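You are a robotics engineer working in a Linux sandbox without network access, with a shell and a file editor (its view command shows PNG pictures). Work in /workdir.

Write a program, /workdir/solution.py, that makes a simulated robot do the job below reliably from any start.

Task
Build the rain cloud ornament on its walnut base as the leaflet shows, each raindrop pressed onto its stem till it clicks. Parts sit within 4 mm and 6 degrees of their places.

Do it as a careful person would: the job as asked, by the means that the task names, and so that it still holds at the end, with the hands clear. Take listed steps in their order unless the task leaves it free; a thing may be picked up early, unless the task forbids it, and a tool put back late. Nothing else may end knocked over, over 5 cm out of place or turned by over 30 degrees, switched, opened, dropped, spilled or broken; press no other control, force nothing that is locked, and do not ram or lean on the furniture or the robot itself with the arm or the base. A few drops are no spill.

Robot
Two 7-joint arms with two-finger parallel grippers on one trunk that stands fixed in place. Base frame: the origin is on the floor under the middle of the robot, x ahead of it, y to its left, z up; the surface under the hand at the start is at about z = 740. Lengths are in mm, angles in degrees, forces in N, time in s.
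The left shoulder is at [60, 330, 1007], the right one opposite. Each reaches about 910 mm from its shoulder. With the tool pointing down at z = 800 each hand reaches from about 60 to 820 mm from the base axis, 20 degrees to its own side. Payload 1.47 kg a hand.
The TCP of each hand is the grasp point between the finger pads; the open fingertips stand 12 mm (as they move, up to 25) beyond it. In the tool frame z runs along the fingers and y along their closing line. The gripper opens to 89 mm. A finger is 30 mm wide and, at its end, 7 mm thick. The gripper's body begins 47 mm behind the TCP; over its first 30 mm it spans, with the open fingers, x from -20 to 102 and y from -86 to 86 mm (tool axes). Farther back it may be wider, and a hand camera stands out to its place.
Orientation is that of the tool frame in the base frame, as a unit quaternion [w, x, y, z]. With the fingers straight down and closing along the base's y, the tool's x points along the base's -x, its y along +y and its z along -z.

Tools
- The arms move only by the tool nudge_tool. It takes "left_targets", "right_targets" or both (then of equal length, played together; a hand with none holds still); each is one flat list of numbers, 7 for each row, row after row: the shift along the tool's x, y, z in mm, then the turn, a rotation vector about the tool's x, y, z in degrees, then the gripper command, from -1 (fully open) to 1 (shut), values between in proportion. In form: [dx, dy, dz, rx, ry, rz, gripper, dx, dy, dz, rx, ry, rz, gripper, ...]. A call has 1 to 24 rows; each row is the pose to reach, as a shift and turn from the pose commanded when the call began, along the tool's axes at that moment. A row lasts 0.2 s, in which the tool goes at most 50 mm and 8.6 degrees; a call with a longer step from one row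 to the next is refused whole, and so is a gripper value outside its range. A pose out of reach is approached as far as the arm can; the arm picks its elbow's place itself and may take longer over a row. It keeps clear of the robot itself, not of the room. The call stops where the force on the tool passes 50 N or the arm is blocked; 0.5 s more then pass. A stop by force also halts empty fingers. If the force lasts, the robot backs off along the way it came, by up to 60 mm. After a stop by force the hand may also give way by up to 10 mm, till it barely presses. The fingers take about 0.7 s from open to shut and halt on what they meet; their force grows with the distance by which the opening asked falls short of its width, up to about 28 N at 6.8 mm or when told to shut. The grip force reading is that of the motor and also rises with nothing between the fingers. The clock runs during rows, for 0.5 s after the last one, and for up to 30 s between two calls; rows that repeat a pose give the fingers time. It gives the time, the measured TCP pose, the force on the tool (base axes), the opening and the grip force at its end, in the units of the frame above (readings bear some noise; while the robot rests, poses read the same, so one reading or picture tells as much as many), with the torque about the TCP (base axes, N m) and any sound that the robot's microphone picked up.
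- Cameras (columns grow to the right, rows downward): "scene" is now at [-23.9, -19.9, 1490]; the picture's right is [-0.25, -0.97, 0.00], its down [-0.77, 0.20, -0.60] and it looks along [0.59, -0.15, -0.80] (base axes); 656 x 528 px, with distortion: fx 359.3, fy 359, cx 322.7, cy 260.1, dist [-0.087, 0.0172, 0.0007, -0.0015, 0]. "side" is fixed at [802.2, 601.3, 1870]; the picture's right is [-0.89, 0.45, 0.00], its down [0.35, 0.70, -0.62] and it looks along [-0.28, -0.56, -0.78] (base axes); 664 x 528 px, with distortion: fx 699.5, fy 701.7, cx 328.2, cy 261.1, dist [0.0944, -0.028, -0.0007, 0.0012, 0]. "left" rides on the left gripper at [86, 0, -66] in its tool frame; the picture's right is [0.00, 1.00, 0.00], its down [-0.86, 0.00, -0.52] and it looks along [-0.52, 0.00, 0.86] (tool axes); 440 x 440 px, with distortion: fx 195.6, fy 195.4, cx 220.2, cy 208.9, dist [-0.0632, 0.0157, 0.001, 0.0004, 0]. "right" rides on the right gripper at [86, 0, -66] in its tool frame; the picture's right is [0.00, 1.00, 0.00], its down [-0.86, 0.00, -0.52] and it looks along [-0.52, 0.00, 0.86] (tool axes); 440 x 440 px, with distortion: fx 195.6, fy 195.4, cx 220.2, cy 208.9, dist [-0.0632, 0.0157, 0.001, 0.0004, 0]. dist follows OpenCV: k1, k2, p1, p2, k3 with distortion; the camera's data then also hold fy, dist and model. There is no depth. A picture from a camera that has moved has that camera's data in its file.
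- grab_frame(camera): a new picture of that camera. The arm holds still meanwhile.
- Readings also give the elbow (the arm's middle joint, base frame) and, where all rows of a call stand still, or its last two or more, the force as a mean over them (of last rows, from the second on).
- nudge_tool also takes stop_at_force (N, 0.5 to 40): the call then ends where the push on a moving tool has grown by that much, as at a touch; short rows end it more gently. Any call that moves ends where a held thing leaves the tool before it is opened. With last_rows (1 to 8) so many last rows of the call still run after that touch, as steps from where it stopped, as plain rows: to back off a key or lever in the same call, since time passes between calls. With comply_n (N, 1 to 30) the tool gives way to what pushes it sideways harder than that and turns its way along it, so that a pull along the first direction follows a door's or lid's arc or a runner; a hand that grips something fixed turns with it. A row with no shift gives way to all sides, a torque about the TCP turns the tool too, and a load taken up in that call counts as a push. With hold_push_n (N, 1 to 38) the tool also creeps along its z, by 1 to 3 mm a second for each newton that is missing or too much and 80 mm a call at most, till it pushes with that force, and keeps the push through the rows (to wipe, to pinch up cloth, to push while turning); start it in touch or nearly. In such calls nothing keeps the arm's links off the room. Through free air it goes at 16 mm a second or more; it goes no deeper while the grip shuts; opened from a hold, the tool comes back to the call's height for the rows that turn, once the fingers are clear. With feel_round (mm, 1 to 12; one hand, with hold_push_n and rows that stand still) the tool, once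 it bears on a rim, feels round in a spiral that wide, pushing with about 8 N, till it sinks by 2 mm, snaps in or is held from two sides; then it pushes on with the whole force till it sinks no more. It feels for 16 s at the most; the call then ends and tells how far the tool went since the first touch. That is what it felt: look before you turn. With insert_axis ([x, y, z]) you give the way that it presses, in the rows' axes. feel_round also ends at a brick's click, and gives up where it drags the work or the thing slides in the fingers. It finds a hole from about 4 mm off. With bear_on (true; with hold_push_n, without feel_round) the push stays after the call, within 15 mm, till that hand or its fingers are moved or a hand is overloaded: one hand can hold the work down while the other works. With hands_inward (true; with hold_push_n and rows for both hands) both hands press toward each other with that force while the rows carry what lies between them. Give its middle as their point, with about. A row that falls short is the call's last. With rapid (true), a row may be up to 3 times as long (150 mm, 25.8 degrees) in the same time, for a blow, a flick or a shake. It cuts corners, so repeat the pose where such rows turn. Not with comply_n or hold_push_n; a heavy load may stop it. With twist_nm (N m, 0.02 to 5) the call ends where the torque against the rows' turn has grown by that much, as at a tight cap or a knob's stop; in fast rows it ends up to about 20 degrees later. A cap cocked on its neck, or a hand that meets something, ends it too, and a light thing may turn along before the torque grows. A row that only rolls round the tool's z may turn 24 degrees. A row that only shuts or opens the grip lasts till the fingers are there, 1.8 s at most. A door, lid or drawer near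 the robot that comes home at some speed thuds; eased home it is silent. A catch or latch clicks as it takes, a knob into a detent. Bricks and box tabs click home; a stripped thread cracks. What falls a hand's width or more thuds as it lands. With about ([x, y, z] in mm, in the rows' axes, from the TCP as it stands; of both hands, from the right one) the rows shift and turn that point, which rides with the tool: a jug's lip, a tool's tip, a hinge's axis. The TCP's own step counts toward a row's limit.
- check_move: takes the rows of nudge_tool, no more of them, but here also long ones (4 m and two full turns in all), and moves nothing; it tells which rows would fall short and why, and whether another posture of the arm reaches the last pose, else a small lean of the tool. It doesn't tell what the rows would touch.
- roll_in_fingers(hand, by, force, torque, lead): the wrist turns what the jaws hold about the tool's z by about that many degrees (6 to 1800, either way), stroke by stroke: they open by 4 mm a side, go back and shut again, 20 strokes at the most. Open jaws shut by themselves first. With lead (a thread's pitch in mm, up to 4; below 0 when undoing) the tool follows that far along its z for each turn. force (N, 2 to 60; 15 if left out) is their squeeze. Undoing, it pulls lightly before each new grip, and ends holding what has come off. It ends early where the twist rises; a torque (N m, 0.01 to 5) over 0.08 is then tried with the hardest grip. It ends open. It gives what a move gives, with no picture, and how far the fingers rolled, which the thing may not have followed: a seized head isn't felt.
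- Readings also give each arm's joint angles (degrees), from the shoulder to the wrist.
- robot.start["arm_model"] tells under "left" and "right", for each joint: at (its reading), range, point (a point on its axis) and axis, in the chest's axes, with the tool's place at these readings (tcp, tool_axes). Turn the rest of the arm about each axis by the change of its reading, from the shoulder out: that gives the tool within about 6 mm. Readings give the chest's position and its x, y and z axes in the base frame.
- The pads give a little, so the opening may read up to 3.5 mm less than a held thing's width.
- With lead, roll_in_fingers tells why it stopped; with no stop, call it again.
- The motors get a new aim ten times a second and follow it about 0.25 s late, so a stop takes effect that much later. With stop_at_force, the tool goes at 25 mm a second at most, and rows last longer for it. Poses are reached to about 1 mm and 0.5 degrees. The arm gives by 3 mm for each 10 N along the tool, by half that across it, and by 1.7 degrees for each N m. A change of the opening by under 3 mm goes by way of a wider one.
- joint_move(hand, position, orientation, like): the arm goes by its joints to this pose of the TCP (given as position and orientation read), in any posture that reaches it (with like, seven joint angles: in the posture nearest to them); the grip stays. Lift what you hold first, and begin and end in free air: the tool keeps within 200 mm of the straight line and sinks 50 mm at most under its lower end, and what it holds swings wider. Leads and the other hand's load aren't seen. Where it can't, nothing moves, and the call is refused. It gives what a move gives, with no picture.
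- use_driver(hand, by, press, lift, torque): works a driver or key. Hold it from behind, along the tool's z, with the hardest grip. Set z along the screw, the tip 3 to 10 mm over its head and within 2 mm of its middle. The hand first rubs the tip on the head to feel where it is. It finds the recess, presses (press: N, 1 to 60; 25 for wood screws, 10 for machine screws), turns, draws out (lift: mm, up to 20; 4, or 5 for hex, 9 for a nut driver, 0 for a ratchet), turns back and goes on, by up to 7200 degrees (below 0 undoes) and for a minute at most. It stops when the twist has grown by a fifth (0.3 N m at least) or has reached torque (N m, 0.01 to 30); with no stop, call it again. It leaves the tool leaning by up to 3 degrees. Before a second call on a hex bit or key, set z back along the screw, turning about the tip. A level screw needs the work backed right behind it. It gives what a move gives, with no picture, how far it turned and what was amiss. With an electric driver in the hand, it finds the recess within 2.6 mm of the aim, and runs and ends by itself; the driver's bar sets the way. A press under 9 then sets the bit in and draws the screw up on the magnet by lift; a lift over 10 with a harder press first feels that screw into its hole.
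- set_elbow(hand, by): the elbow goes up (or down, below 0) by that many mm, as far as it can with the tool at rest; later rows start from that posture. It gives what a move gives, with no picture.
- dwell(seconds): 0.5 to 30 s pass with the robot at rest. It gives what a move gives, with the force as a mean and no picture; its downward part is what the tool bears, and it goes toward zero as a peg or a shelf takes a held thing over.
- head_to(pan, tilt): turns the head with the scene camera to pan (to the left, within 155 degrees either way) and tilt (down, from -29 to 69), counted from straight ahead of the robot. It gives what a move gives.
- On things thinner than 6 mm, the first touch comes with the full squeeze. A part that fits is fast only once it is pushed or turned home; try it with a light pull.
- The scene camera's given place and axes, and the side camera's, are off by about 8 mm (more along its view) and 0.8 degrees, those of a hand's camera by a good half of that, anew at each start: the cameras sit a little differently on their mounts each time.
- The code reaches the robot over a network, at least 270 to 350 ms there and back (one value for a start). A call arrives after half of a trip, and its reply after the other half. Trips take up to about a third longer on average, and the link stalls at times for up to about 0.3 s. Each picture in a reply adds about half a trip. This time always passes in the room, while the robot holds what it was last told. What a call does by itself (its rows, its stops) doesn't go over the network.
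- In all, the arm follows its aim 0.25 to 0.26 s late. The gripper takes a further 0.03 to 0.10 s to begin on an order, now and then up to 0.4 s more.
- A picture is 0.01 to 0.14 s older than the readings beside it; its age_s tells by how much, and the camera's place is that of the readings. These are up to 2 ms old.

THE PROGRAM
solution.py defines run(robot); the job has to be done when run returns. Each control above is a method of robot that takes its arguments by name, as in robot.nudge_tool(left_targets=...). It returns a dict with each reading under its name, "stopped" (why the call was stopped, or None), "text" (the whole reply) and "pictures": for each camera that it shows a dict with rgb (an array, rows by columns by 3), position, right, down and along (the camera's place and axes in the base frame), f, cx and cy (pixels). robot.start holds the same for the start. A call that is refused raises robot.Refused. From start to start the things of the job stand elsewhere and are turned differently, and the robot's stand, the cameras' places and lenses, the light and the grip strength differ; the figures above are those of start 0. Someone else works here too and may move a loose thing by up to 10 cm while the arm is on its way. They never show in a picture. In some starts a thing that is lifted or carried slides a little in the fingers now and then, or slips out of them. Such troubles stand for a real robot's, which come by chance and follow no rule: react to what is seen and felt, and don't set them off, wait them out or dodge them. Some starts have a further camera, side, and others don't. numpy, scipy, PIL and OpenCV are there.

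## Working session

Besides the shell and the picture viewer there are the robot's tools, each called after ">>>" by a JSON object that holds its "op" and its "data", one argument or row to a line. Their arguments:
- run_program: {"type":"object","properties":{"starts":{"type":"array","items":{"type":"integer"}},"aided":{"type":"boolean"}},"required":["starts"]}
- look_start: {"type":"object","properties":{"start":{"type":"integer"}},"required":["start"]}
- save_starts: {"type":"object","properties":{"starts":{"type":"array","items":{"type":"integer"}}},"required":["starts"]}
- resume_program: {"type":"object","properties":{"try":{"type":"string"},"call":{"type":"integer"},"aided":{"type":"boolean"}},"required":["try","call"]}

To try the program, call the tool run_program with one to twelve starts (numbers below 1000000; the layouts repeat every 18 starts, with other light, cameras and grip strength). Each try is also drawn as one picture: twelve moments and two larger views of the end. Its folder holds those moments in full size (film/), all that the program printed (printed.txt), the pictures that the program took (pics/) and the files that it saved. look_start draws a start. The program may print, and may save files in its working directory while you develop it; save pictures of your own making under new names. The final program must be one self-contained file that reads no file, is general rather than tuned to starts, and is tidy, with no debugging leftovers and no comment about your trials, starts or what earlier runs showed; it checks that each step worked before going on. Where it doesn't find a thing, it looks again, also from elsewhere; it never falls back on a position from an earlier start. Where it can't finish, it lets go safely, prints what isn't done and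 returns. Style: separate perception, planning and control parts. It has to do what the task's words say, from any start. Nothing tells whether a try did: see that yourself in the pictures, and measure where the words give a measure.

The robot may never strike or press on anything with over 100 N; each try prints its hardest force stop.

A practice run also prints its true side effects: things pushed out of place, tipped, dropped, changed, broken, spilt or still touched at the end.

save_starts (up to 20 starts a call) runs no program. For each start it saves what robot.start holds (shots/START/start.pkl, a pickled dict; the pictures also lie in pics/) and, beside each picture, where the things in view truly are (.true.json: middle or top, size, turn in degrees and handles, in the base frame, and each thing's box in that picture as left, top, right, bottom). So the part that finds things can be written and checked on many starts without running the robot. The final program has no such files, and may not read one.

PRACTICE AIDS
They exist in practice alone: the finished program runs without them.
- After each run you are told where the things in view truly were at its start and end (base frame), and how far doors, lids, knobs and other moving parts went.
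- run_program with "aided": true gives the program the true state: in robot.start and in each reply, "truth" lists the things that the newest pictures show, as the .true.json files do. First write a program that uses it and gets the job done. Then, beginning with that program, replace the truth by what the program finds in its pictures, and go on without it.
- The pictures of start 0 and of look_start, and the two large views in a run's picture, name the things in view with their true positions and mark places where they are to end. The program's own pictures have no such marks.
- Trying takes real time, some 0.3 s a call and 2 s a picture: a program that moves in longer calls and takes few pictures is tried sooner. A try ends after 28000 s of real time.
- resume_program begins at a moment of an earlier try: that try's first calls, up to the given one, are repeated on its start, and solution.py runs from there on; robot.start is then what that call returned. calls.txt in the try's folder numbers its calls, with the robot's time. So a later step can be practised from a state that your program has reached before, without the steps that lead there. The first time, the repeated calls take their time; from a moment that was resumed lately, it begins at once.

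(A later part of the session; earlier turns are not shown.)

```bash
cd /workdir && cat src/p0_kit.py
```

```text
"""Builds the rain cloud ornament on its walnut base.

Parts of this file: geometry and the kit's shapes, perception, planning,
control, and the job that ties them together. Lengths are in mm, angles in
degrees, poses are 4 x 4 matrices in the robot's base frame.
"""
import collections
import functools
import itertools

import cv2
import numpy as np
from scipy import ndimage
from scipy.spatial import cKDTree
from scipy.spatial.transform import Rotation

# =============================================================================
# Geometry
# =============================================================================

UP = np.array([0.0, 0.0, 1.0])


def unit(v):
    return v / (np.linalg.norm(v, axis=-1, keepdims=True) + 1e-12)


def wrap(angle):
    return (angle + 180.0) % 360.0 - 180.0


def heading(v):
    return np.degrees(np.arctan2(v[..., 1], v[..., 0]))


def motion(six):
    """Pose(s) from a shift and a rotation vector."""
    six = np.asarray(six, float)
    pose = np.zeros(six.shape[:-1] + (4, 4))
    pose[..., :3, :3] = Rotation.from_rotvec(six[..., 3:], degrees=True).as_matrix()
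    pose[..., :3, 3] = six[..., :3]
    pose[..., 3, 3] = 1.0
    return pose


def difference(a, b):
    """Shift and rotation vector that lead from pose a to pose b, in a's axes."""
    step = np.linalg.inv(a) @ b
    turn = Rotation.from_matrix(step[..., :3, :3]).as_rotvec(degrees=True)
    return np.concatenate([step[..., :3, 3], turn], -1)


def frame(x=0.0, y=0.0, z=0.0, yaw=0.0):
    return motion([x, y, z, 0, 0, yaw])


def pitch(angle):
    return motion([0, 0, 0, 0, angle, 0])


def roll(angle):
    return motion([0, 0, 0, angle, 0, 0])


def shifted(pose, by):
    moved = np.array(pose)
    moved[..., :3, 3] += by
    return moved


def carry(pose, points):
    """Points given in a pose's frame (or in each of many), in the outer frame."""
    points = np.asarray(points, float)
    if points.ndim == 1:
        return pose[..., :3, :3] @ points + pose[..., :3, 3]
    return points @ np.swapaxes(pose[..., :3, :3], -1, -2) + pose[..., None, :3, 3]


def local(pose, points):
    return (points - pose[:3, 3]) @ pose[:3, :3]


def lattice(*axes):
    return np.stack(np.meshgrid(*axes, indexing="ij"), -1).reshape(-1, len(axes)).astype(float)


def box(centre, half, radius=0.0):
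    """A box with rounded edges: its core's centre and half size, and the rounding."""
    return np.array(centre, float), np.array(half, float), float(radius)


# =============================================================================
# The kit. A shape's origin is the middle of its foot; z is up, x its length.
# =============================================================================

def along_polygon(corners, step):
    """Evenly spread points on a closed polygon, and its direction at each."""
    closed = np.vstack([corners, corners[:1]])
    sides = np.diff(closed, axis=0)
    ends = np.r_[0, np.cumsum(np.linalg.norm(sides, axis=1))]
    count = max(8, int(ends[-1] / step))
    at = (np.arange(count) + 0.5) * ends[-1] / count
    side = np.searchsorted(ends, at) - 1
    direction = unit(sides[side])
    return closed[side] + direction * (at - ends[side])[:, None], direction


class Shape:
    """What all shapes derive from their corners and their inside."""

    def core(self):
        """Points well inside the shape."""
        low, high = self.corners.min(0), self.corners.max(0)
        points = lattice(*(np.linspace(a, b, int(np.clip((b - a) / 5, 3, 14)))[1:-1] for a, b in zip(low, high)))
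        return points[self.contains(points)]

    def resting(self, turn):
        """The pose in which the shape, so turned, rests on a level with its middle over the origin."""
        corners = carry(turn, self.corners)
        middle = (corners.min(0) + corners.max(0)) / 2
        return shifted(turn, [-middle[0], -middle[1], -corners[:, 2].min()])


class Slab(Shape):
    """An outline (counter-clockwise, in x and y of `stance`) with a thickness."""

    round = False

    def __init__(self, outline, thickness, stance, boxes, step, openings=()):
        self.outline = np.array(outline, float)
        self.half = thickness / 2
        self.stance = stance
        self.boxes = boxes
        self.openings = [along_polygon(rim, 2.0) for rim in openings]
        self.rim = along_polygon(self.outline, step)
        self.across = np.linspace(-0.7, 0.7, int(np.clip(thickness / step * 1.5, 1, 8))) * self.half
        self.corners = carry(stance, [[*p, w] for p in self.outline for w in (-self.half, self.half)])
        self.skin = np.vstack([self.corners, carry(stance, np.c_[self.rim[0], 0 * self.rim[0][:, 0]])])
        self.low = self.outline.min(0) - 1
        self.raster = np.zeros(np.int32(2 * (self.outline.max(0) + 2 - self.low))[::-1], np.uint8)
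        cv2.fillPoly(self.raster, [np.int32(np.round(2 * (self.outline - self.low)))], 1)

    def contains(self, points):
        p = local(self.stance, points)
        cell = np.clip(np.round(2 * (p[..., :2] - self.low)).astype(int), 0, np.array(self.raster.shape[::-1]) - 1)
        return (self.raster[cell[..., 1], cell[..., 0]] > 0) & (abs(p[..., 2]) < self.half)

    def contour(self, eye):
        """Points and tangents of the edges that show from the eye."""
        seen = local(self.stance, eye)
        finest = 0.02 * np.linalg.norm(seen)
        points, tangents = [], []
        flat, direction = self.rim
        for side in (-1, 1):
            rim = np.c_[flat, np.full(len(flat), side * self.half)]
            sight = unit(seen - rim)
            wall = sight[:, 0] * direction[:, 1] - sight[:, 1] * direction[:, 0]
            face = side * sight[:, 2]
            crease = (wall * 2 * self.half > finest) & (face * 50 > finest)
            shown = ((wall > 0) != (face > 0)) | crease
            points.append(rim[shown])
            tangents.append(np.c_[direction, np.zeros(len(flat))][shown])
        after = unit(np.roll(self.outline, -1, 0) - self.outline)
        before = np.roll(after, 1, 0)
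        sight = unit(seen[:2] - self.outline)
        facing = [sight[:, 0] * d[:, 1] - sight[:, 1] * d[:, 0] for d in (before, after)]
        sharp = ((before * after).sum(1) < 0.8) & (np.minimum(*facing) > 0.3)
        for corner in self.outline[(facing[0] * facing[1] < 0) | sharp]:
            points.append(lattice([corner[0]], [corner[1]], self.across))
            tangents.append(np.tile(UP, (len(self.across), 1)))
        points = np.vstack([carry(self.stance, np.vstack(points))] + [p for p, _ in self.openings])
        tangents = np.vstack([np.vstack(tangents) @ self.stance[:3, :3].T] + [t for _, t in self.openings])
        rays = points[:, None] + unit(eye - points)[:, None] * np.geomspace(4, 200, 24)[:, None]
        shown = ~self.contains(rays).any(1)
        return points[shown], tangents[shown]


class Lathe(Shape):
    """A convex body of revolution about z, from its profile of (radius, height)."""

    round = True

    def __init__(self, profile, boxes):
        self.profile = np.array(profile, float)
        self.boxes = boxes
        a = np.linspace(0, 2 * np.pi, 48, endpoint=False)
        self.corners = np.vstack([np.c_[r * np.cos(a), r * np.sin(a), z + 0 * a] for r, z in profile])
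        self.skin = self.corners[::4]

    def contains(self, points):
        radius = np.interp(points[..., 2], self.profile[:, 1], self.profile[:, 0], 0, 0)
        return np.hypot(points[..., 0], points[..., 1]) < radius

    def contour(self, eye):
        """Points and tangents of the silhouette, evenly spread as the eye sees it."""
        sight = unit(self.corners - eye)
        ahead = unit(sight.mean(0))
        plane = np.linalg.svd(ahead[None])[2][1:]
        flat = 200 * sight @ plane.T / (sight @ ahead)[:, None]
        hull = cv2.convexHull(np.float32(flat), returnPoints=False).ravel()
        hull = np.r_[hull, hull[0]]
        ends = np.r_[0, np.cumsum(np.linalg.norm(np.diff(flat[hull], axis=0), axis=1) + 1e-9)]
        at = (np.arange(120) + 0.5) * ends[-1] / 120
        side = np.searchsorted(ends, at) - 1
        edge = np.diff(self.corners[hull], axis=0)[side]
        share = (at - ends[side]) / np.diff(ends)[side]
        return self.corners[hull][side] + edge * share[:, None], unit(edge)


def block(length, width, height, holes=()):
    a = np.linspace(0, 2 * np.pi, 48, endpoint=False)
    rims = [np.c_[x + r * np.cos(a), y + r * np.sin(a), height + 0 * a] for x, y, r in holes]
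    outline = np.array([[1, 1], [-1, 1], [-1, -1], [1, -1]]) * [length / 2, width / 2]
    solid = box([0, 0, height / 2], [length / 2, width / 2, height / 2])
    return Slab(outline, height, frame(z=height / 2), [solid], 5.0, rims)


def rod(radius, length):
    profile = [(radius - 1, 0), (radius, 1), (radius, length - 1), (radius - 1, length)]
    return Lathe(profile, [box([0, 0, length / 2], [0, 0, length / 2 - radius + 1], radius)])


def puffs(discs):
    """Upper outline of a row of overlapping discs (x, z, radius), from right to left."""
    outline = []
    for i, (x, z, r) in enumerate(discs):
        a = np.radians(np.arange(-90 if i == 0 else 0, 271 if i == len(discs) - 1 else 181, 3.0))
        ring = np.c_[x + r * np.cos(a), z + r * np.sin(a)]
        outer = np.all([np.hypot(*(ring - [u, v]).T) > s - 1e-6 for u, v, s in discs], 0)
        outline += list(ring[outer & (ring[:, 1] > -0.1)])
    return outline


def slot_rim(x):
    u = np.linspace(-8.4, 8.4, 9)
    return np.array([[x + s * v, s * 5.4, 54 + np.sqrt(36 ** 2 - v ** 2)] for s in (-1, 1) for v in u])


def sun_rays():
    a = np.radians(-54 + 18 * np.arange(17))
    r = np.where(np.arange(17) % 2, 22.0, 30.0)
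    return list(np.c_[r * np.cos(a), 58 + r * np.sin(a)])


TABLE_Z = 740.0
BASE_HEIGHT, HOLE_DEPTH = 26.0, 18.0
RACK_HEIGHT, RACK_FLOOR = 30.0, 5.0
HOLDER_HEIGHT, HOLDER_FLOOR = 22.0, 6.0
SLOT_X, SLOT_FLOOR, SLOT_RIM = 62.0, 66.0, 90.0
BASE_HOLES = {"short stem": (-72, 0, 72), "long stem": (-36, 36), "post": (-110, 110)}
CONTENTS = {"rack": [("short stem", (x, -22, RACK_FLOOR)) for x in (-40, 0, 40)]
            + [("long stem", (x, 22, RACK_FLOOR)) for x in (-20, 20)]
            + [("post", (x, 22, RACK_FLOOR)) for x in (-60, 60)],
            "holder": [("gray cloud", (-45, 0, HOLDER_FLOOR)), ("sun", (45, 0, HOLDER_FLOOR))]}
LENGTH = {"short stem": 60.0, "long stem": 100.0, "post": 175.0, "raindrop": 35.0,
          "white cloud": 106.0, "gray cloud": 66.0, "sun": 88.0}
SEAT_DEPTH = {"short stem": HOLE_DEPTH, "long stem": HOLE_DEPTH, "post": HOLE_DEPTH, "raindrop": 9.0,
              "white cloud": 20.0, "gray cloud": SLOT_RIM - SLOT_FLOOR, "sun": SLOT_RIM - SLOT_FLOOR}

SHAPES = {
    "base": block(280, 96, BASE_HEIGHT, [(x, 0, 5.15 if kind == "post" else 4.15)
                                         for kind, xs in BASE_HOLES.items() for x in xs]),
    "rack": block(156, 80, RACK_HEIGHT),
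    "holder": block(140, 44, HOLDER_HEIGHT),
    "leaflet": Slab([[210, 0], [210, 306], [-210, 306], [-210, 0]], 2, roll(60),
                    [box([0, z * 0.577 + 23, z - 13], [190, 0, 0], 27) for z in range(10, 270, 14)]
                    + [box([0, 110, 25], [210, 80, 25])], 10.0),
    "short stem": rod(4, LENGTH["short stem"]),
    "long stem": rod(4, LENGTH["long stem"]),
    "post": rod(5, LENGTH["post"]),
    "raindrop": Lathe([(7.4, 0), (10.2, 3), (11.5, 6), (12, 9.5), (11.5, 13), (10.1, 17), (6.3, 25), (0.4, 35)],
                      [box([0, 0, 10], [0, 0, 0], 12), box([0, 0, 21], [0, 0, 0], 8.5),
                       box([0, 0, 31], [0, 0, 0], 4)]),
    "white cloud": Slab(puffs([(108, 28, 30), (62, 54, 36), (0, 62, 44), (-62, 54, 36), (-108, 28, 30)]),
                        24, roll(90),
                        [box([0, 0, 29], [128, 2, 19], 10), box([0, 0, 45], [82, 2, 35], 10),
                         box([0, 0, 53], [20, 2, 43], 10)],
                        5.0, [slot_rim(-SLOT_X), slot_rim(SLOT_X)]),
    "gray cloud": Slab([[-8, 30], [-8, 0], [8, 0], [8, 30]] + puffs([(18, 43, 13), (0, 50, 16), (-18, 43, 13)]),
                       10, roll(90),
                       [box([0, 0, 43], [26, 0, 8], 5), box([0, 0, 33], [3, 0, 28], 5)], 2.0),
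    "sun": Slab([[-8, 36.7], [-8, 0], [8, 0], [8, 36.7]] + sun_rays(), 10, roll(90),
                [box([0, 0, 58], [23, 0, 18], 5), box([0, 0, 44], [3, 0, 39], 5)], 2.0),
}


class Thing:
    """Something in the room: its kind, its pose, and what it stands in, if anything."""

    def __init__(self, kind, pose, support=None):
        self.kind = kind
        self.shape = SHAPES[kind]
        self.support = support
        self.pose = pose

    @property
    def pose(self):
        return self.support.pose @ self.offset if self.support else self.offset

    @pose.setter
    def pose(self, pose):
        self.offset = np.linalg.inv(self.support.pose) @ pose if self.support else pose

    @property
    def middle(self):
        corners = self.shape.corners
        return carry(self.pose, (corners.min(0) + corners.max(0)) / 2)

    @property
    def upright(self):
        return self.pose[2, 2] > 0.95

    def put(self, pose, support=None):
        self.support = support
        self.pose = pose

    def distance(self, points):
        """How far points are from the thing's rough outer form; below zero inside."""
        points = local(self.pose, points)
        gaps = []
        for centre, half, radius in self.shape.boxes:
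            d = abs(points - centre) - half
            outside = np.maximum(d, 0)
            gaps.append(np.sqrt(np.einsum("...i,...i", outside, outside)) + np.minimum(d.max(-1), 0) - radius)
        return np.min(gaps, 0)


# The gripper, in the tool frame.
FULL_OPENING = 89.0
CAMERA_ON_TOOL = frame(86.4, 0, -66.3) @ pitch(-31.13) @ frame(yaw=90)


def finger_tip(opening):
    """How far the fingertips stand beyond the TCP; they swing on 55 mm links."""
    return np.sqrt(55.0 ** 2 - (opening / 2 - 9.0) ** 2) - 30.0
```

```bash
cd /workdir && cat src/p1_see.py
```

```text
# =============================================================================
# Perception
# =============================================================================

class Mount:
    """How a camera really sits, as a motion away from its stated pose."""

    def __init__(self):
        self.error = np.zeros(6)


class View:
    """A picture with its camera."""

    def __init__(self, picture, mount, opening=None):
        self.rgb = np.float32(picture["rgb"])
        self.mount = mount
        axes = np.array([picture["right"], picture["down"], picture["along"]], float).T
        self.stated = frame(*picture["position"])
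        self.stated[:3, :3] = Rotation.from_matrix(axes).as_matrix()
        self.focal = np.array([picture["f"], picture.get("fy", picture["f"])], float)
        self.centre = np.array([picture["cx"], picture["cy"]], float)
        self.dist = np.r_[np.ravel(picture.get("dist", [])), np.zeros(5)][:5]
        self.clear = np.zeros(self.rgb.shape[:2], np.uint8)
        self.clear[3:-3, 3:-3] = 1
        if opening is not None:
            self._mask_gripper(opening)
        self._fields = {}

    @property
    def pose(self):
        return self.stated @ motion(self.mount.error)

    @property
    def eye(self):
        return self.pose[:3, 3]

    @property
    def tool(self):
        return self.stated @ np.linalg.inv(CAMERA_ON_TOOL)

    def project(self, points):
        p = local(self.pose, points)
        depth = np.maximum(p[..., 2], 0.3 * np.hypot(p[..., 0], p[..., 1]) + 1e-6)
        x, y = p[..., 0] / depth, p[..., 1] / depth
        k1, k2, p1, p2, k3 = self.dist
        r = x * x + y * y
        gain = 1 + r * (k1 + r * (k2 + r * k3))
        bent = [x * gain + 2 * p1 * x * y + p2 * (r + 2 * x * x), y * gain + p1 * (r + 2 * y * y) + 2 * p2 * x * y]
        return np.stack(bent, -1) * self.focal + self.centre

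    def on_level(self, pixel, z):
        """The point at height z that shows at a pixel."""
        matrix = np.array([[self.focal[0], 0, self.centre[0]], [0, self.focal[1], self.centre[1]], [0, 0, 1]])
        flat = cv2.undistortPoints(np.float64(pixel).reshape(1, 1, 2), matrix, self.dist).ravel()
        ray = self.pose[:3, :3] @ np.r_[flat, 1]
        return self.eye + ray * (z - self.eye[2]) / min(ray[2], -1e-3)

    def shows(self, points, hiders=()):
        """Which points are in the picture, and not behind the gripper or a hider."""
        shown = sample(self.clear, self.project(points), cv2.INTER_NEAREST) > 0
        eye = self.eye
        for thing in hiders:
            start = local(thing.pose, points)
            ray = local(thing.pose, eye) - start + 1e-9
            for centre, half, radius in thing.shape.boxes:
                a = (centre - half - radius - start) / ray
                b = (centre + half + radius - start) / ray
                enter, leave = np.minimum(a, b).max(-1), np.maximum(a, b).min(-1)
                shown &= ~((enter < leave) & (leave > 0.002) & (enter < 1))
        return shown

    def _mask_gripper(self, opening):
        tip, gap = finger_tip(opening), opening / 2
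        solids = [lattice([-28, 28], np.linspace(-55, 55, 9), [-45, -75])]
        for side in (-1, 1):
            solids.append(lattice([-17, 17], side * (gap + np.array([-0.8, 14])), [tip + 1, tip - 45]))
            solids.append(np.vstack([lattice([-17, 17], side * (gap + np.array([1, 22])), [tip - 36, -47]),
                                     lattice([-10, 10], [side * (gap + 58)], [tip - 62, -75])]))
        for solid in solids:
            self._blank(self.clear, carry(self.tool, solid))

    def _blank(self, mask, points):
        pixels = np.clip(self.project(points), -2000, 2000)
        cv2.fillConvexPoly(mask, cv2.convexHull(np.int32(np.round(pixels))), 0)

    def without(self, things):
        """Mask of the pixels that show neither the gripper nor one of the things."""
        mask = np.ones_like(self.clear)
        for thing in things:
            points = carry(thing.pose, thing.shape.skin)
            ahead = unit(local(self.pose, points))[:, 2] > 0.35
            if ahead.sum() > 2:
                self._blank(mask, points[ahead])
        return cv2.erode(mask, np.ones((7, 7))) & self.clear

    def colours(self):
        """Log ratios to the table's own colour: brightness, red to green, blue to green."""
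        logs = np.log(cv2.GaussianBlur(self.rgb, (0, 0), 0.7) + 4)
        channels = np.dstack([logs[..., 1], logs[..., 0] - logs[..., 1], logs[..., 2] - logs[..., 1]])
        table = lattice(np.arange(220, 900, 12), np.arange(-800, 400, 12), [TABLE_Z])
        table = table[self.shows(table)]
        seen = sample(channels, self.project(table)) if len(table) > 50 else channels[self.clear > 0]
        plain = seen[np.hypot(seen[:, 1], seen[:, 2] - 0.05) < 0.25]
        return channels - np.median(plain if len(plain) > 20 else seen, 0)

    def ink(self, kind):
        """For each pixel, how much it has that kind of thing's colour (0 to 1)."""
        light, red, blue = np.moveaxis(self.colours, -1, 0)
        margins = COLOUR_RULES[kind](light, red, blue)
        return np.float32(np.clip(0.5 + np.min(margins, 0) / 0.1, 0, 1))

    def edge_field(self, blur):
        """Per pixel, the edge's doubled direction, as a vector that is longer for a clearer edge."""
        if blur not in self._fields:
            dy, dx = np.gradient(cv2.GaussianBlur(self.rgb, (0, 0), blur), axis=(0, 1))
            field = np.dstack([(dx * dx - dy * dy).sum(2), 2 * (dx * dy).sum(2)])
            size = np.sqrt(np.linalg.norm(field, axis=2, keepdims=True) + 1e-6)
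            self._fields[blur] = np.float32(field / size / (size + 8 / blur) * self.clear[..., None])
        return self._fields[blur]


def pale_wood(light, red, blue):
    return light + 0.6, red - 0.08, -blue - 0.22, -blue - 1.35 * red, 0.6 + blue


def gray_metal(light, red, blue):
    """Without colour of its own, but brighter or darker than what lies around it."""
    around = cv2.medianBlur(np.uint8(np.clip(128 + 80 * light, 0, 255)), 61) / 80 - 1.6
    contrast = cv2.morphologyEx(np.float32(abs(light - around)), cv2.MORPH_CLOSE, np.ones((3, 3)))
    return contrast - 0.13, 0.17 - abs(red), 0.22 - abs(blue)


COLOUR_RULES = {
    "base": lambda light, red, blue: (0.25 - light, red - 0.12, -blue - 0.02, blue + 1.3 * red),
    "rack": pale_wood,
    "holder": pale_wood,
    "leaflet": lambda light, red, blue: (light - 0.2, 0.22 - abs(red), 0.28 - abs(blue)),
    "white cloud": lambda light, red, blue: (0.5 * (light - 0.33), 0.13 - abs(red), 0.16 - abs(blue)),
    "gray cloud": gray_metal,
    "short stem": gray_metal,
    "long stem": gray_metal,
    "raindrop": lambda light, red, blue: (blue - 0.25, -red - 0.15),
    "post": lambda light, red, blue: (red - 0.05, -blue - 0.45),
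    "sun": lambda light, red, blue: (red - 0.05, -blue - 0.6, -blue - 3.3 * red),
    "plate": lambda light, red, blue: (-blue - 0.35, -blue - 1.5 * red),
    "coloured": lambda light, red, blue: (np.hypot(red, blue) - 0.17, light + 2),
}


def sample(image, pixels, method=cv2.INTER_LINEAR):
    """The image's values at any array of (column, row) places; zero outside."""
    flat = np.float32(np.clip(pixels, -9, 9999)).reshape(-1, 2)
    padded = np.zeros((-(-max(len(flat), 1) // 1024), 1024, 2), np.float32)
    padded.reshape(-1, 2)[:len(flat)] = flat
    values = cv2.remap(image, padded, None, method).reshape((-1,) + image.shape[2:])
    return values[:len(flat)].reshape(pixels.shape[:-1] + image.shape[2:])


# ---- Fitting a shape's edges to pictures ------------------------------------

ON_TABLE = (30, 30, 0, 0, 0, 10)
ANY_WAY = (30, 30, 10, 10, 10, 10)
FIXED = (0, 0, 0, 0, 0, 0)
WIDE_SEARCH = (14, 10, 6, 3, 2, 1.3, 1.3)
EDGE_CONTRAST = 7.0


def visible_edges(thing, pose, view, hiders=()):
    """The edge points that the view shows of a thing at a pose, with their pixels and normals."""
    points, tangents = thing.shape.contour(local(pose, view.eye))
    shown = view.shows(carry(pose, points), [t for t in hiders if t is not thing])
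    points, tangents = points[shown], tangents[shown]
    pixels = view.project(carry(pose, points))
    ahead = unit(view.project(carry(pose, points + 0.1 * tangents)) - pixels)
    return points, pixels, np.c_[ahead[:, 1], -ahead[:, 0]]


def find_edges(view, pixels, normals, reach):
    """Offset along each normal to the picture's edge there, and whether there is one."""
    steps = np.arange(-reach - 1.5, reach + 1.51, 0.25)
    places = pixels[:, None] + normals[:, None] * steps[:, None]
    sideways = normals[:, None, ::-1] * [0.7, -0.7]
    profile = sum(sample(view.rgb, places + k * sideways, cv2.INTER_CUBIC) for k in (-1, 0, 1)) / 3
    contrast = np.linalg.norm(profile[:, 6:] - profile[:, :-6], axis=2)
    steps = steps[3:-3]
    peak = np.zeros_like(contrast, bool)
    peak[:, 1:-1] = (contrast[:, 1:-1] >= contrast[:, 2:]) & (contrast[:, 1:-1] > contrast[:, :-2])
    merit = peak * np.sqrt(contrast) * np.exp(-0.5 * (steps / reach) ** 2) * (abs(steps) <= reach)
    best = merit.argmax(1)
    height = contrast[np.arange(len(best)), best]
    weight = np.clip(contrast - 0.6 * height[:, None], 0, None) * (abs(steps - steps[best][:, None]) < 1.1)
    offset = (weight * steps).sum(1) / (weight.sum(1) + 1e-9)
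    return offset, (merit.max(1) > 0) & (height > EDGE_CONTRAST)


def common_shift(view, pixels, normals, reach):
    """The shift that lays a whole outline best on the picture's edges."""
    shifts = lattice(*[np.arange(-reach, reach + 1)] * 2)
    seen = sample(view.edge_field(1.2), pixels + shifts[:, None])
    score = np.einsum("spk,pk->s", seen, doubled(normals))
    return shifts[np.argmax((score + 1) * (1 - 0.15 * (shifts ** 2).sum(1) / reach ** 2))]


def doubled(normals):
    return np.float32(np.c_[normals[:, 0] ** 2 - normals[:, 1] ** 2, 2 * normals[:, 0] * normals[:, 1]])


def agreement(group, views, hiders=()):
    """The share of the things' visible edge points that lie on an edge of the pictures."""
    hits = count = 0
    for thing, view in itertools.product(group, views):
        _, pixels, normals = visible_edges(thing, thing.pose, view, hiders)
        offset, found = find_edges(view, pixels, normals, 2.5)
        hits += np.sum(found & (abs(offset) < 0.9))
        count += len(found)
    return hits / max(count, 25)


def fit(group, views, freedom, hiders=(), reaches=(3, 2, 1.3), pivot=None, mount=None):
    """Moves a thing, and a camera's mount if given, till the edges match the views.

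    The group is that thing, then others that go with it. freedom is how far it
    may plausibly be off, along and about the axes of the pivot.
    """
    pivot = frame(*group[0].middle) if pivot is None else pivot
    free = np.flatnonzero(freedom)
    spread = np.r_[np.array(freedom, float)[free], [4, 4, 6, 0.6, 0.6, 0.6] if mount else []]
    state = np.r_[np.zeros(len(free)), mount.error if mount else []]
    offsets = np.linalg.inv(pivot) @ np.array([thing.pose for thing in group])

    def poses(values):
        if mount:
            mount.error = values[-6:]
        six = np.zeros(6)
        six[free] = values[:len(free)]
        return pivot @ motion(six) @ offsets

    def misses(values, matches):
        now = poses(values)
        return np.concatenate([((view.project(carry(now[i], points)) - pixels) * normals).sum(1)
                               for i, view, points, pixels, normals in matches])

    for span in reaches:
        matches, reach = [], min(span, 3)
        for (i, pose), view in itertools.product(enumerate(poses(state)), views):
            points, pixels, normals = visible_edges(group[i], pose, view, hiders)
            if span > reach:
                pixels = pixels + common_shift(view, pixels, normals, span)
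            offset, found = find_edges(view, pixels, normals, reach)
            matches.append((i, view, points[found], (pixels + normals * offset[:, None])[found], normals[found]))
        miss = misses(state, matches)
        slope = np.array([(misses(state + 0.01 * e, matches) - miss) / 0.01 for e in np.eye(len(state))]).T
        step = np.zeros(len(state))
        for scale in np.geomspace(reach, 0.2 * reach, 8):
            weight = 1 / (1 + ((miss + slope @ step) / scale) ** 2)
            step = -np.linalg.solve((slope.T * weight) @ slope + np.diag(spread ** -2.0),
                                    (slope.T * weight) @ miss + state / spread ** 2)
        state = state + step
        group[0].pose = poses(state)[0]


def edge_scores(thing, candidates, views, hiders=(), blur=1.0):
    """How well the thing's edges would meet the pictures' at each of some poses near its own."""
    total, count = np.zeros(len(candidates)), 0
    for view in views:
        points, _, normals = visible_edges(thing, thing.pose, view, hiders)
        thin = slice(None, None, len(points) // 100 + 1)
        points, normals = points[thin], normals[thin]
        seen = sample(view.edge_field(blur), view.project(carry(candidates, points)))
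        total += np.einsum("cpk,pk->c", seen, doubled(normals))
        count += len(points)
    return total / max(count, 25)


def snap(thing, views, span, turn, hiders=()):
    """Slides and turns a roughly placed thing on the table to where its edges fit best."""
    for blur, share in ((2.0, 1.0), (1.0, 0.25)):
        shifts = np.linspace(-span, span, 11) * share
        turns = np.linspace(-turn, turn, 7) * share
        pivot = frame(*thing.middle)
        candidates = pivot @ motion(lattice(shifts, shifts, [0], [0], [0], turns)) @ np.linalg.inv(pivot) @ thing.pose
        thing.pose = candidates[edge_scores(thing, candidates, views, hiders, blur).argmax()]


# ---- Finding things by their colour -----------------------------------------

CELL = 4.0
AREA_X, AREA_Y = np.arange(150, 1080, CELL), np.arange(-1000, 900, CELL)


def sections(kind, stance):
    """Level cuts through a thing's top: the height, the places on it, and those just beside it."""
    if kind == "leaflet":
        row, ends = np.arange(-204, 205, 3.0), np.r_[-245:-215:3.0, 215:245:3.0]
        cuts = [(z, lattice(row, [z * 0.577]), lattice(ends, [z * 0.577])) for z in (60, 130)]
        return cuts + [(0, lattice(row, [6, 10]), lattice(row, [-12, -20]))]
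    corners = carry(stance, SHAPES[kind].corners)
    xs, ys = (np.arange(low - 18, high + 19, 2.0) for low, high in zip(corners.min(0)[:2], corners.max(0)))
    zs = np.arange(0.5, corners[:, 2].max(), 1.5)
    solid = SHAPES[kind].contains(local(stance, lattice(xs, ys, zs))).reshape(len(xs), len(ys), -1)
    gap, nearest = ndimage.distance_transform_edt(~solid.any(2), 2.0, return_indices=True)
    top = (solid * zs).max(2)[tuple(nearest)].ravel()
    places, gap = lattice(xs, ys), gap.ravel()
    levels = np.unique(np.round(np.quantile(top[gap == 0], [0.15, 0.5, 0.85]) / 4) * 4)
    if kind == "raindrop":
        return [(14, places[gap == 0], places[(gap > 5) & (gap < 18)])]
    cuts = [(z, places[(gap == 0) & (abs(top - z) < 7)], places[(gap > 5) & (gap < 18) & (abs(top - z) < 7)])
            for z in levels]
    return [cut for cut in cuts if len(cut[2])]


def spot(kind, views, level, known=(), stance=np.eye(4), count=1):
    """The likeliest rough poses of a thing that rests on a level, and isn't a known one."""
    cuts = sections(kind, stance)
    inks = [(view, view.ink(kind), view.without(known)) for view in views]
    maps = []
    for z, _, _ in cuts:
        points = lattice(AREA_X, AREA_Y, [level + z])
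        total, seen = np.zeros(len(points)), np.full(len(points), 0.1 * len(views))
        for view, ink, mask in inks:
            pixels = view.project(points)
            shown = sample(mask, pixels, cv2.INTER_NEAREST)
            total += shown * sample(ink, pixels)
            seen += shown
        maps.append(np.float32(total / seen).reshape(len(AREA_X), len(AREA_Y)))
    best, best_yaw = np.full(maps[0].shape, -9.0), np.zeros(maps[0].shape)
    half = int(max(np.linalg.norm(around, axis=1).max() for _, _, around in cuts) / CELL) + 2
    for yaw in np.arange(-140, -39, 4) if kind == "leaflet" else np.arange(-180, 180, np.clip(150 / half, 4, 30)):
        score = 0
        for picture, (_, inside, around) in zip(maps, cuts):
            kernel = np.zeros((2 * half + 1, 2 * half + 1), np.float32)
            for places, sign in ((inside, 1), (around, -1)):
                cells = np.round(places @ frame(yaw=yaw)[:2, :2].T / CELL).astype(int) + half
                np.add.at(kernel, tuple(cells.T), sign / len(places) / len(cuts))
            score = score + cv2.filter2D(picture, -1, kernel, borderType=cv2.BORDER_CONSTANT)
        best_yaw[score > best] = yaw
        best = np.maximum(best, score)
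    found = []
    while len(found) < count and best.max() > (0.42 if kind == "raindrop" else 0.12):
        i, j = np.unravel_index(best.argmax(), best.shape)
        found.append(Thing(kind, frame(AREA_X[i], AREA_Y[j], level, best_yaw[i, j]) @ stance))
        cv2.circle(best, (int(j), int(i)), half if kind == "leaflet" else max(5, half // 3), -9.0, -1)
    return found


def colouring(thing, views, hiders=(), points=None, kind=None):
    """How much of the thing's own colour the views show where it should be (0 to 1)."""
    points = carry(thing.pose, thing.shape.core if points is None else points)
    others = [t for t in hiders if t is not thing]
    seen = [sample(view.ink(kind or thing.kind), view.project(points[view.shows(points, others)])) for view in views]
    return np.concatenate(seen).sum() / (sum(map(len, seen)) + 0.1 * len(points))


def held_pose(kind, grip, view):
    """How a part sits in the hand, by that hand's camera; it may have slid down or swung a little."""
    part = Thing(kind, view.tool @ grip)
    slides = np.arange(-3, 26, 0.5)
    candidates = motion(np.outer(slides, -np.eye(6)[2])) @ part.pose
    part.pose = candidates[np.argmax(edge_scores(part, candidates, [view]) - 0.004 * np.sqrt(abs(slides)))]
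    pivot = frame(*carry(view.tool, [0, 0, 12]), heading(view.tool[:3, 1]) + 90)
    fit([part], [view], (0.2, 0.2, 3, 1.0, 0.2, 0 if part.shape.round else 1.0), pivot=pivot)
    return np.linalg.inv(view.tool) @ part.pose


def plate_side(base, views, hiders=()):
    """On which long face the brass plate is: -1 or 1 along the base's y, or 0 if that doesn't show."""
    others = [t for t in hiders if t is not base]
    votes = []
    for side, view in itertools.product((-1, 1), views):
        plate = lattice(np.linspace(-32, 32, 17), [side * 48.0], [10, 13, 16])
        facing = side * unit(local(base.pose, view.eye) - plate.mean(0))[1]
        if facing > 0.33 and view.shows(carry(base.pose, plate), others).mean() > 0.7:
            brass, walnut = (colouring(base, [view], others, plate, kind) for kind in ("plate", "base"))
            votes.append(side * (int(brass > 0.5) - int(walnut > 0.6 and brass < 0.15)))
    return np.sign(sum(votes)) if abs(sum(votes)) == np.abs(votes).sum() else 0


class Clutter:
    """Coloured things that are not of this kit, carved out of many views as small cubes."""

    SIZE = 10.0

    def __init__(self, views, things, table):
        axes = np.arange(200, 960, self.SIZE), np.arange(-900, 700, self.SIZE), table + np.arange(5, 240, self.SIZE)
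        points = lattice(*axes)
        for view in views:
            coloured = cv2.dilate(view.ink("coloured"), np.ones((7, 7))) > 0.5
            points = points[sample(view.without(things) & ~coloured, view.project(points), cv2.INTER_NEAREST) == 0]
        votes = sum(sample(view.without(things), view.project(points), cv2.INTER_NEAREST) for view in views)
        points = points[(votes >= 3) & (votes > 0.55 * sum(view.shows(points) for view in views))]
        points = points[np.min([thing.distance(points) for thing in things], 0) > 35]
        self.cubes = cKDTree(np.vstack([points, [0, 0, 0]]))

    def distance(self, points):
        return np.minimum(self.cubes.query(points, distance_upper_bound=110)[0], 110)


# ---- The picture of the whole table -----------------------------------------

LEAST_COLOUR = {"white cloud": 0.15, "gray cloud": 0.25, "short stem": 0.25, "long stem": 0.25}
# Known things that need not be blanked out while looking for a kind, as it can't be taken for them.
UNLIKE = {"raindrop": ("base", "rack", "holder", "white cloud", "short stem", "long stem", "post"),
          "post": ("base",), "sun": ("base", "rack", "holder"), "white cloud": ("base", "rack", "holder"),
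          "gray cloud": ("base",), "short stem": ("base",), "long stem": ("base",)}


def stances(kind):
    """The ways in which a loose part comes to rest."""
    turns = {"raindrop": [frame(), pitch(106)], "white cloud": [frame(), roll(90)]}
    return [SHAPES[kind].resting(turn) for turn in turns.get(kind, [pitch(90) if SHAPES[kind].round else roll(90)])]


class Room:
    """What is known of the things on the table."""

    def __init__(self):
        self.table = TABLE_Z
        self.things = []
        self.clutter = None
        self.last_seen = {}

    def of(self, *kinds):
        return [thing for thing in self.things if thing.kind in kinds]

    def forget(self, thing):
        self.last_seen[thing.kind] = thing.middle
        self.things.remove(thing)

    def belief(self, thing, views):
        """How well the views bear out that the thing is where it is thought to be (0 to 1)."""
        edges = agreement([thing], views, self.things)
        return edges * min(1.0, 0.2 + colouring(thing, views, self.things) / LEAST_COLOUR.get(thing.kind, 0.5))

    def candidates(self, kind, views, stance=np.eye(4), level=None, count=3):
        """Things of a kind that the views may show besides the known ones, each with its belief."""
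        known = [t for t in self.things if t.kind not in UNLIKE.get(kind, ())]
        found = []
        for thing in spot(kind, views, level or self.table, known, stance, count):
            near = sorted((v for v in views if v.shows(carry(thing.pose, thing.shape.core), self.things).mean() > 0.3),
                          key=lambda view: np.linalg.norm(view.eye - thing.middle))[:5]
            if near:
                small = np.ptp(thing.shape.corners, axis=0).max() < 90
                snap(thing, near, 8 if small else 18, 25 if small else 6, self.things)
                fit([thing], near, ON_TABLE, self.things)
                found.append((self.belief(thing, near) * min(1.0, 0.6 + 0.2 * len(near)), thing))
        return found

    def guesses(self, kind, views, least=0.3, count=2, fallen=True):
        """The likeliest new parts of a kind that the views show, standing or, if fallen, also lying."""
        found = [pair for stance in stances(kind)[:None if fallen else 1]
                 for pair in self.candidates(kind, views, stance, count=count + 2)]
        kept = []
        for belief, thing in sorted(found, key=lambda pair: -pair[0]):
            if belief > least and all(t.distance(thing.middle) > 1 for t in self.things + kept):
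                kept.append(thing)
        return kept[:count]

    def discover(self, kind, views, count, fallen=False):
        """Adds up to so many parts of a kind that the views surely show; tells whether there were any."""
        found = self.guesses(kind, views, 0.6, count, fallen)
        self.things += found
        return bool(found)

    def discover_leaflets(self, overview, views):
        """Adds the leaflets whose whole outline the overview shows."""
        for leaflet in spot("leaflet", [overview] + views, self.table, count=4):
            fit([leaflet], [overview], (30, 30, 5, 0.5, 0.5, 10), (), WIDE_SEARCH)
            if agreement([leaflet], [overview]) > 0.55:
                leaflet.pose = frame(*leaflet.pose[:2, 3], self.table, heading(leaflet.pose[:3, 0]))
                self.things.append(leaflet)

    def discover_fixture(self, kind, views):
        """Adds the rack or the holder, known by the coloured parts in it; tells whether it showed."""
        options = []
        for (belief, fixture), yaw in itertools.product(self.candidates(kind, views, count=4), (0, 180)):
            parts = [Thing(name, fixture.pose @ frame(yaw=yaw) @ frame(*place), fixture)
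                     for name, place in CONTENTS[kind]]
            filled = np.mean([colouring(part, views, [fixture]) for part in parts if part.kind in ("post", "sun")])
            options.append((belief * filled, [fixture] + parts))
        belief, things = max(options, key=lambda pair: pair[0], default=(0, []))
        if belief > 0.4:
            self.things += things
        return belief > 0.4

    def track(self, thing, views):
        """Refines the pose of a thing that has hardly moved; tells whether the views show it there."""
        before = thing.pose
        freedom = (3, 3, 0, 0, 0, 0 if thing.shape.round and thing.upright else 2)
        for reaches in ((3, 2, 1.3), (10, 6, 3, 2, 1.3)):
            fit([thing], views, freedom, self.things, reaches)
            if self.belief(thing, views) > 0.5:
                return True
            thing.pose = before
        return False

    def relocate(self, base, views):
        """Finds the base again, with all that is on it, after it was shifted."""
        elsewhere = Room()
        elsewhere.table = self.table
        elsewhere.things = self.of("leaflet", "rack", "holder")
        for belief, found in elsewhere.candidates("base", views, count=1):
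            if belief > 0.55:
                base.pose = found.pose @ frame(yaw=0 if found.pose[:3, 0] @ base.pose[:3, 0] > 0 else 180)
                return True
        return False
```

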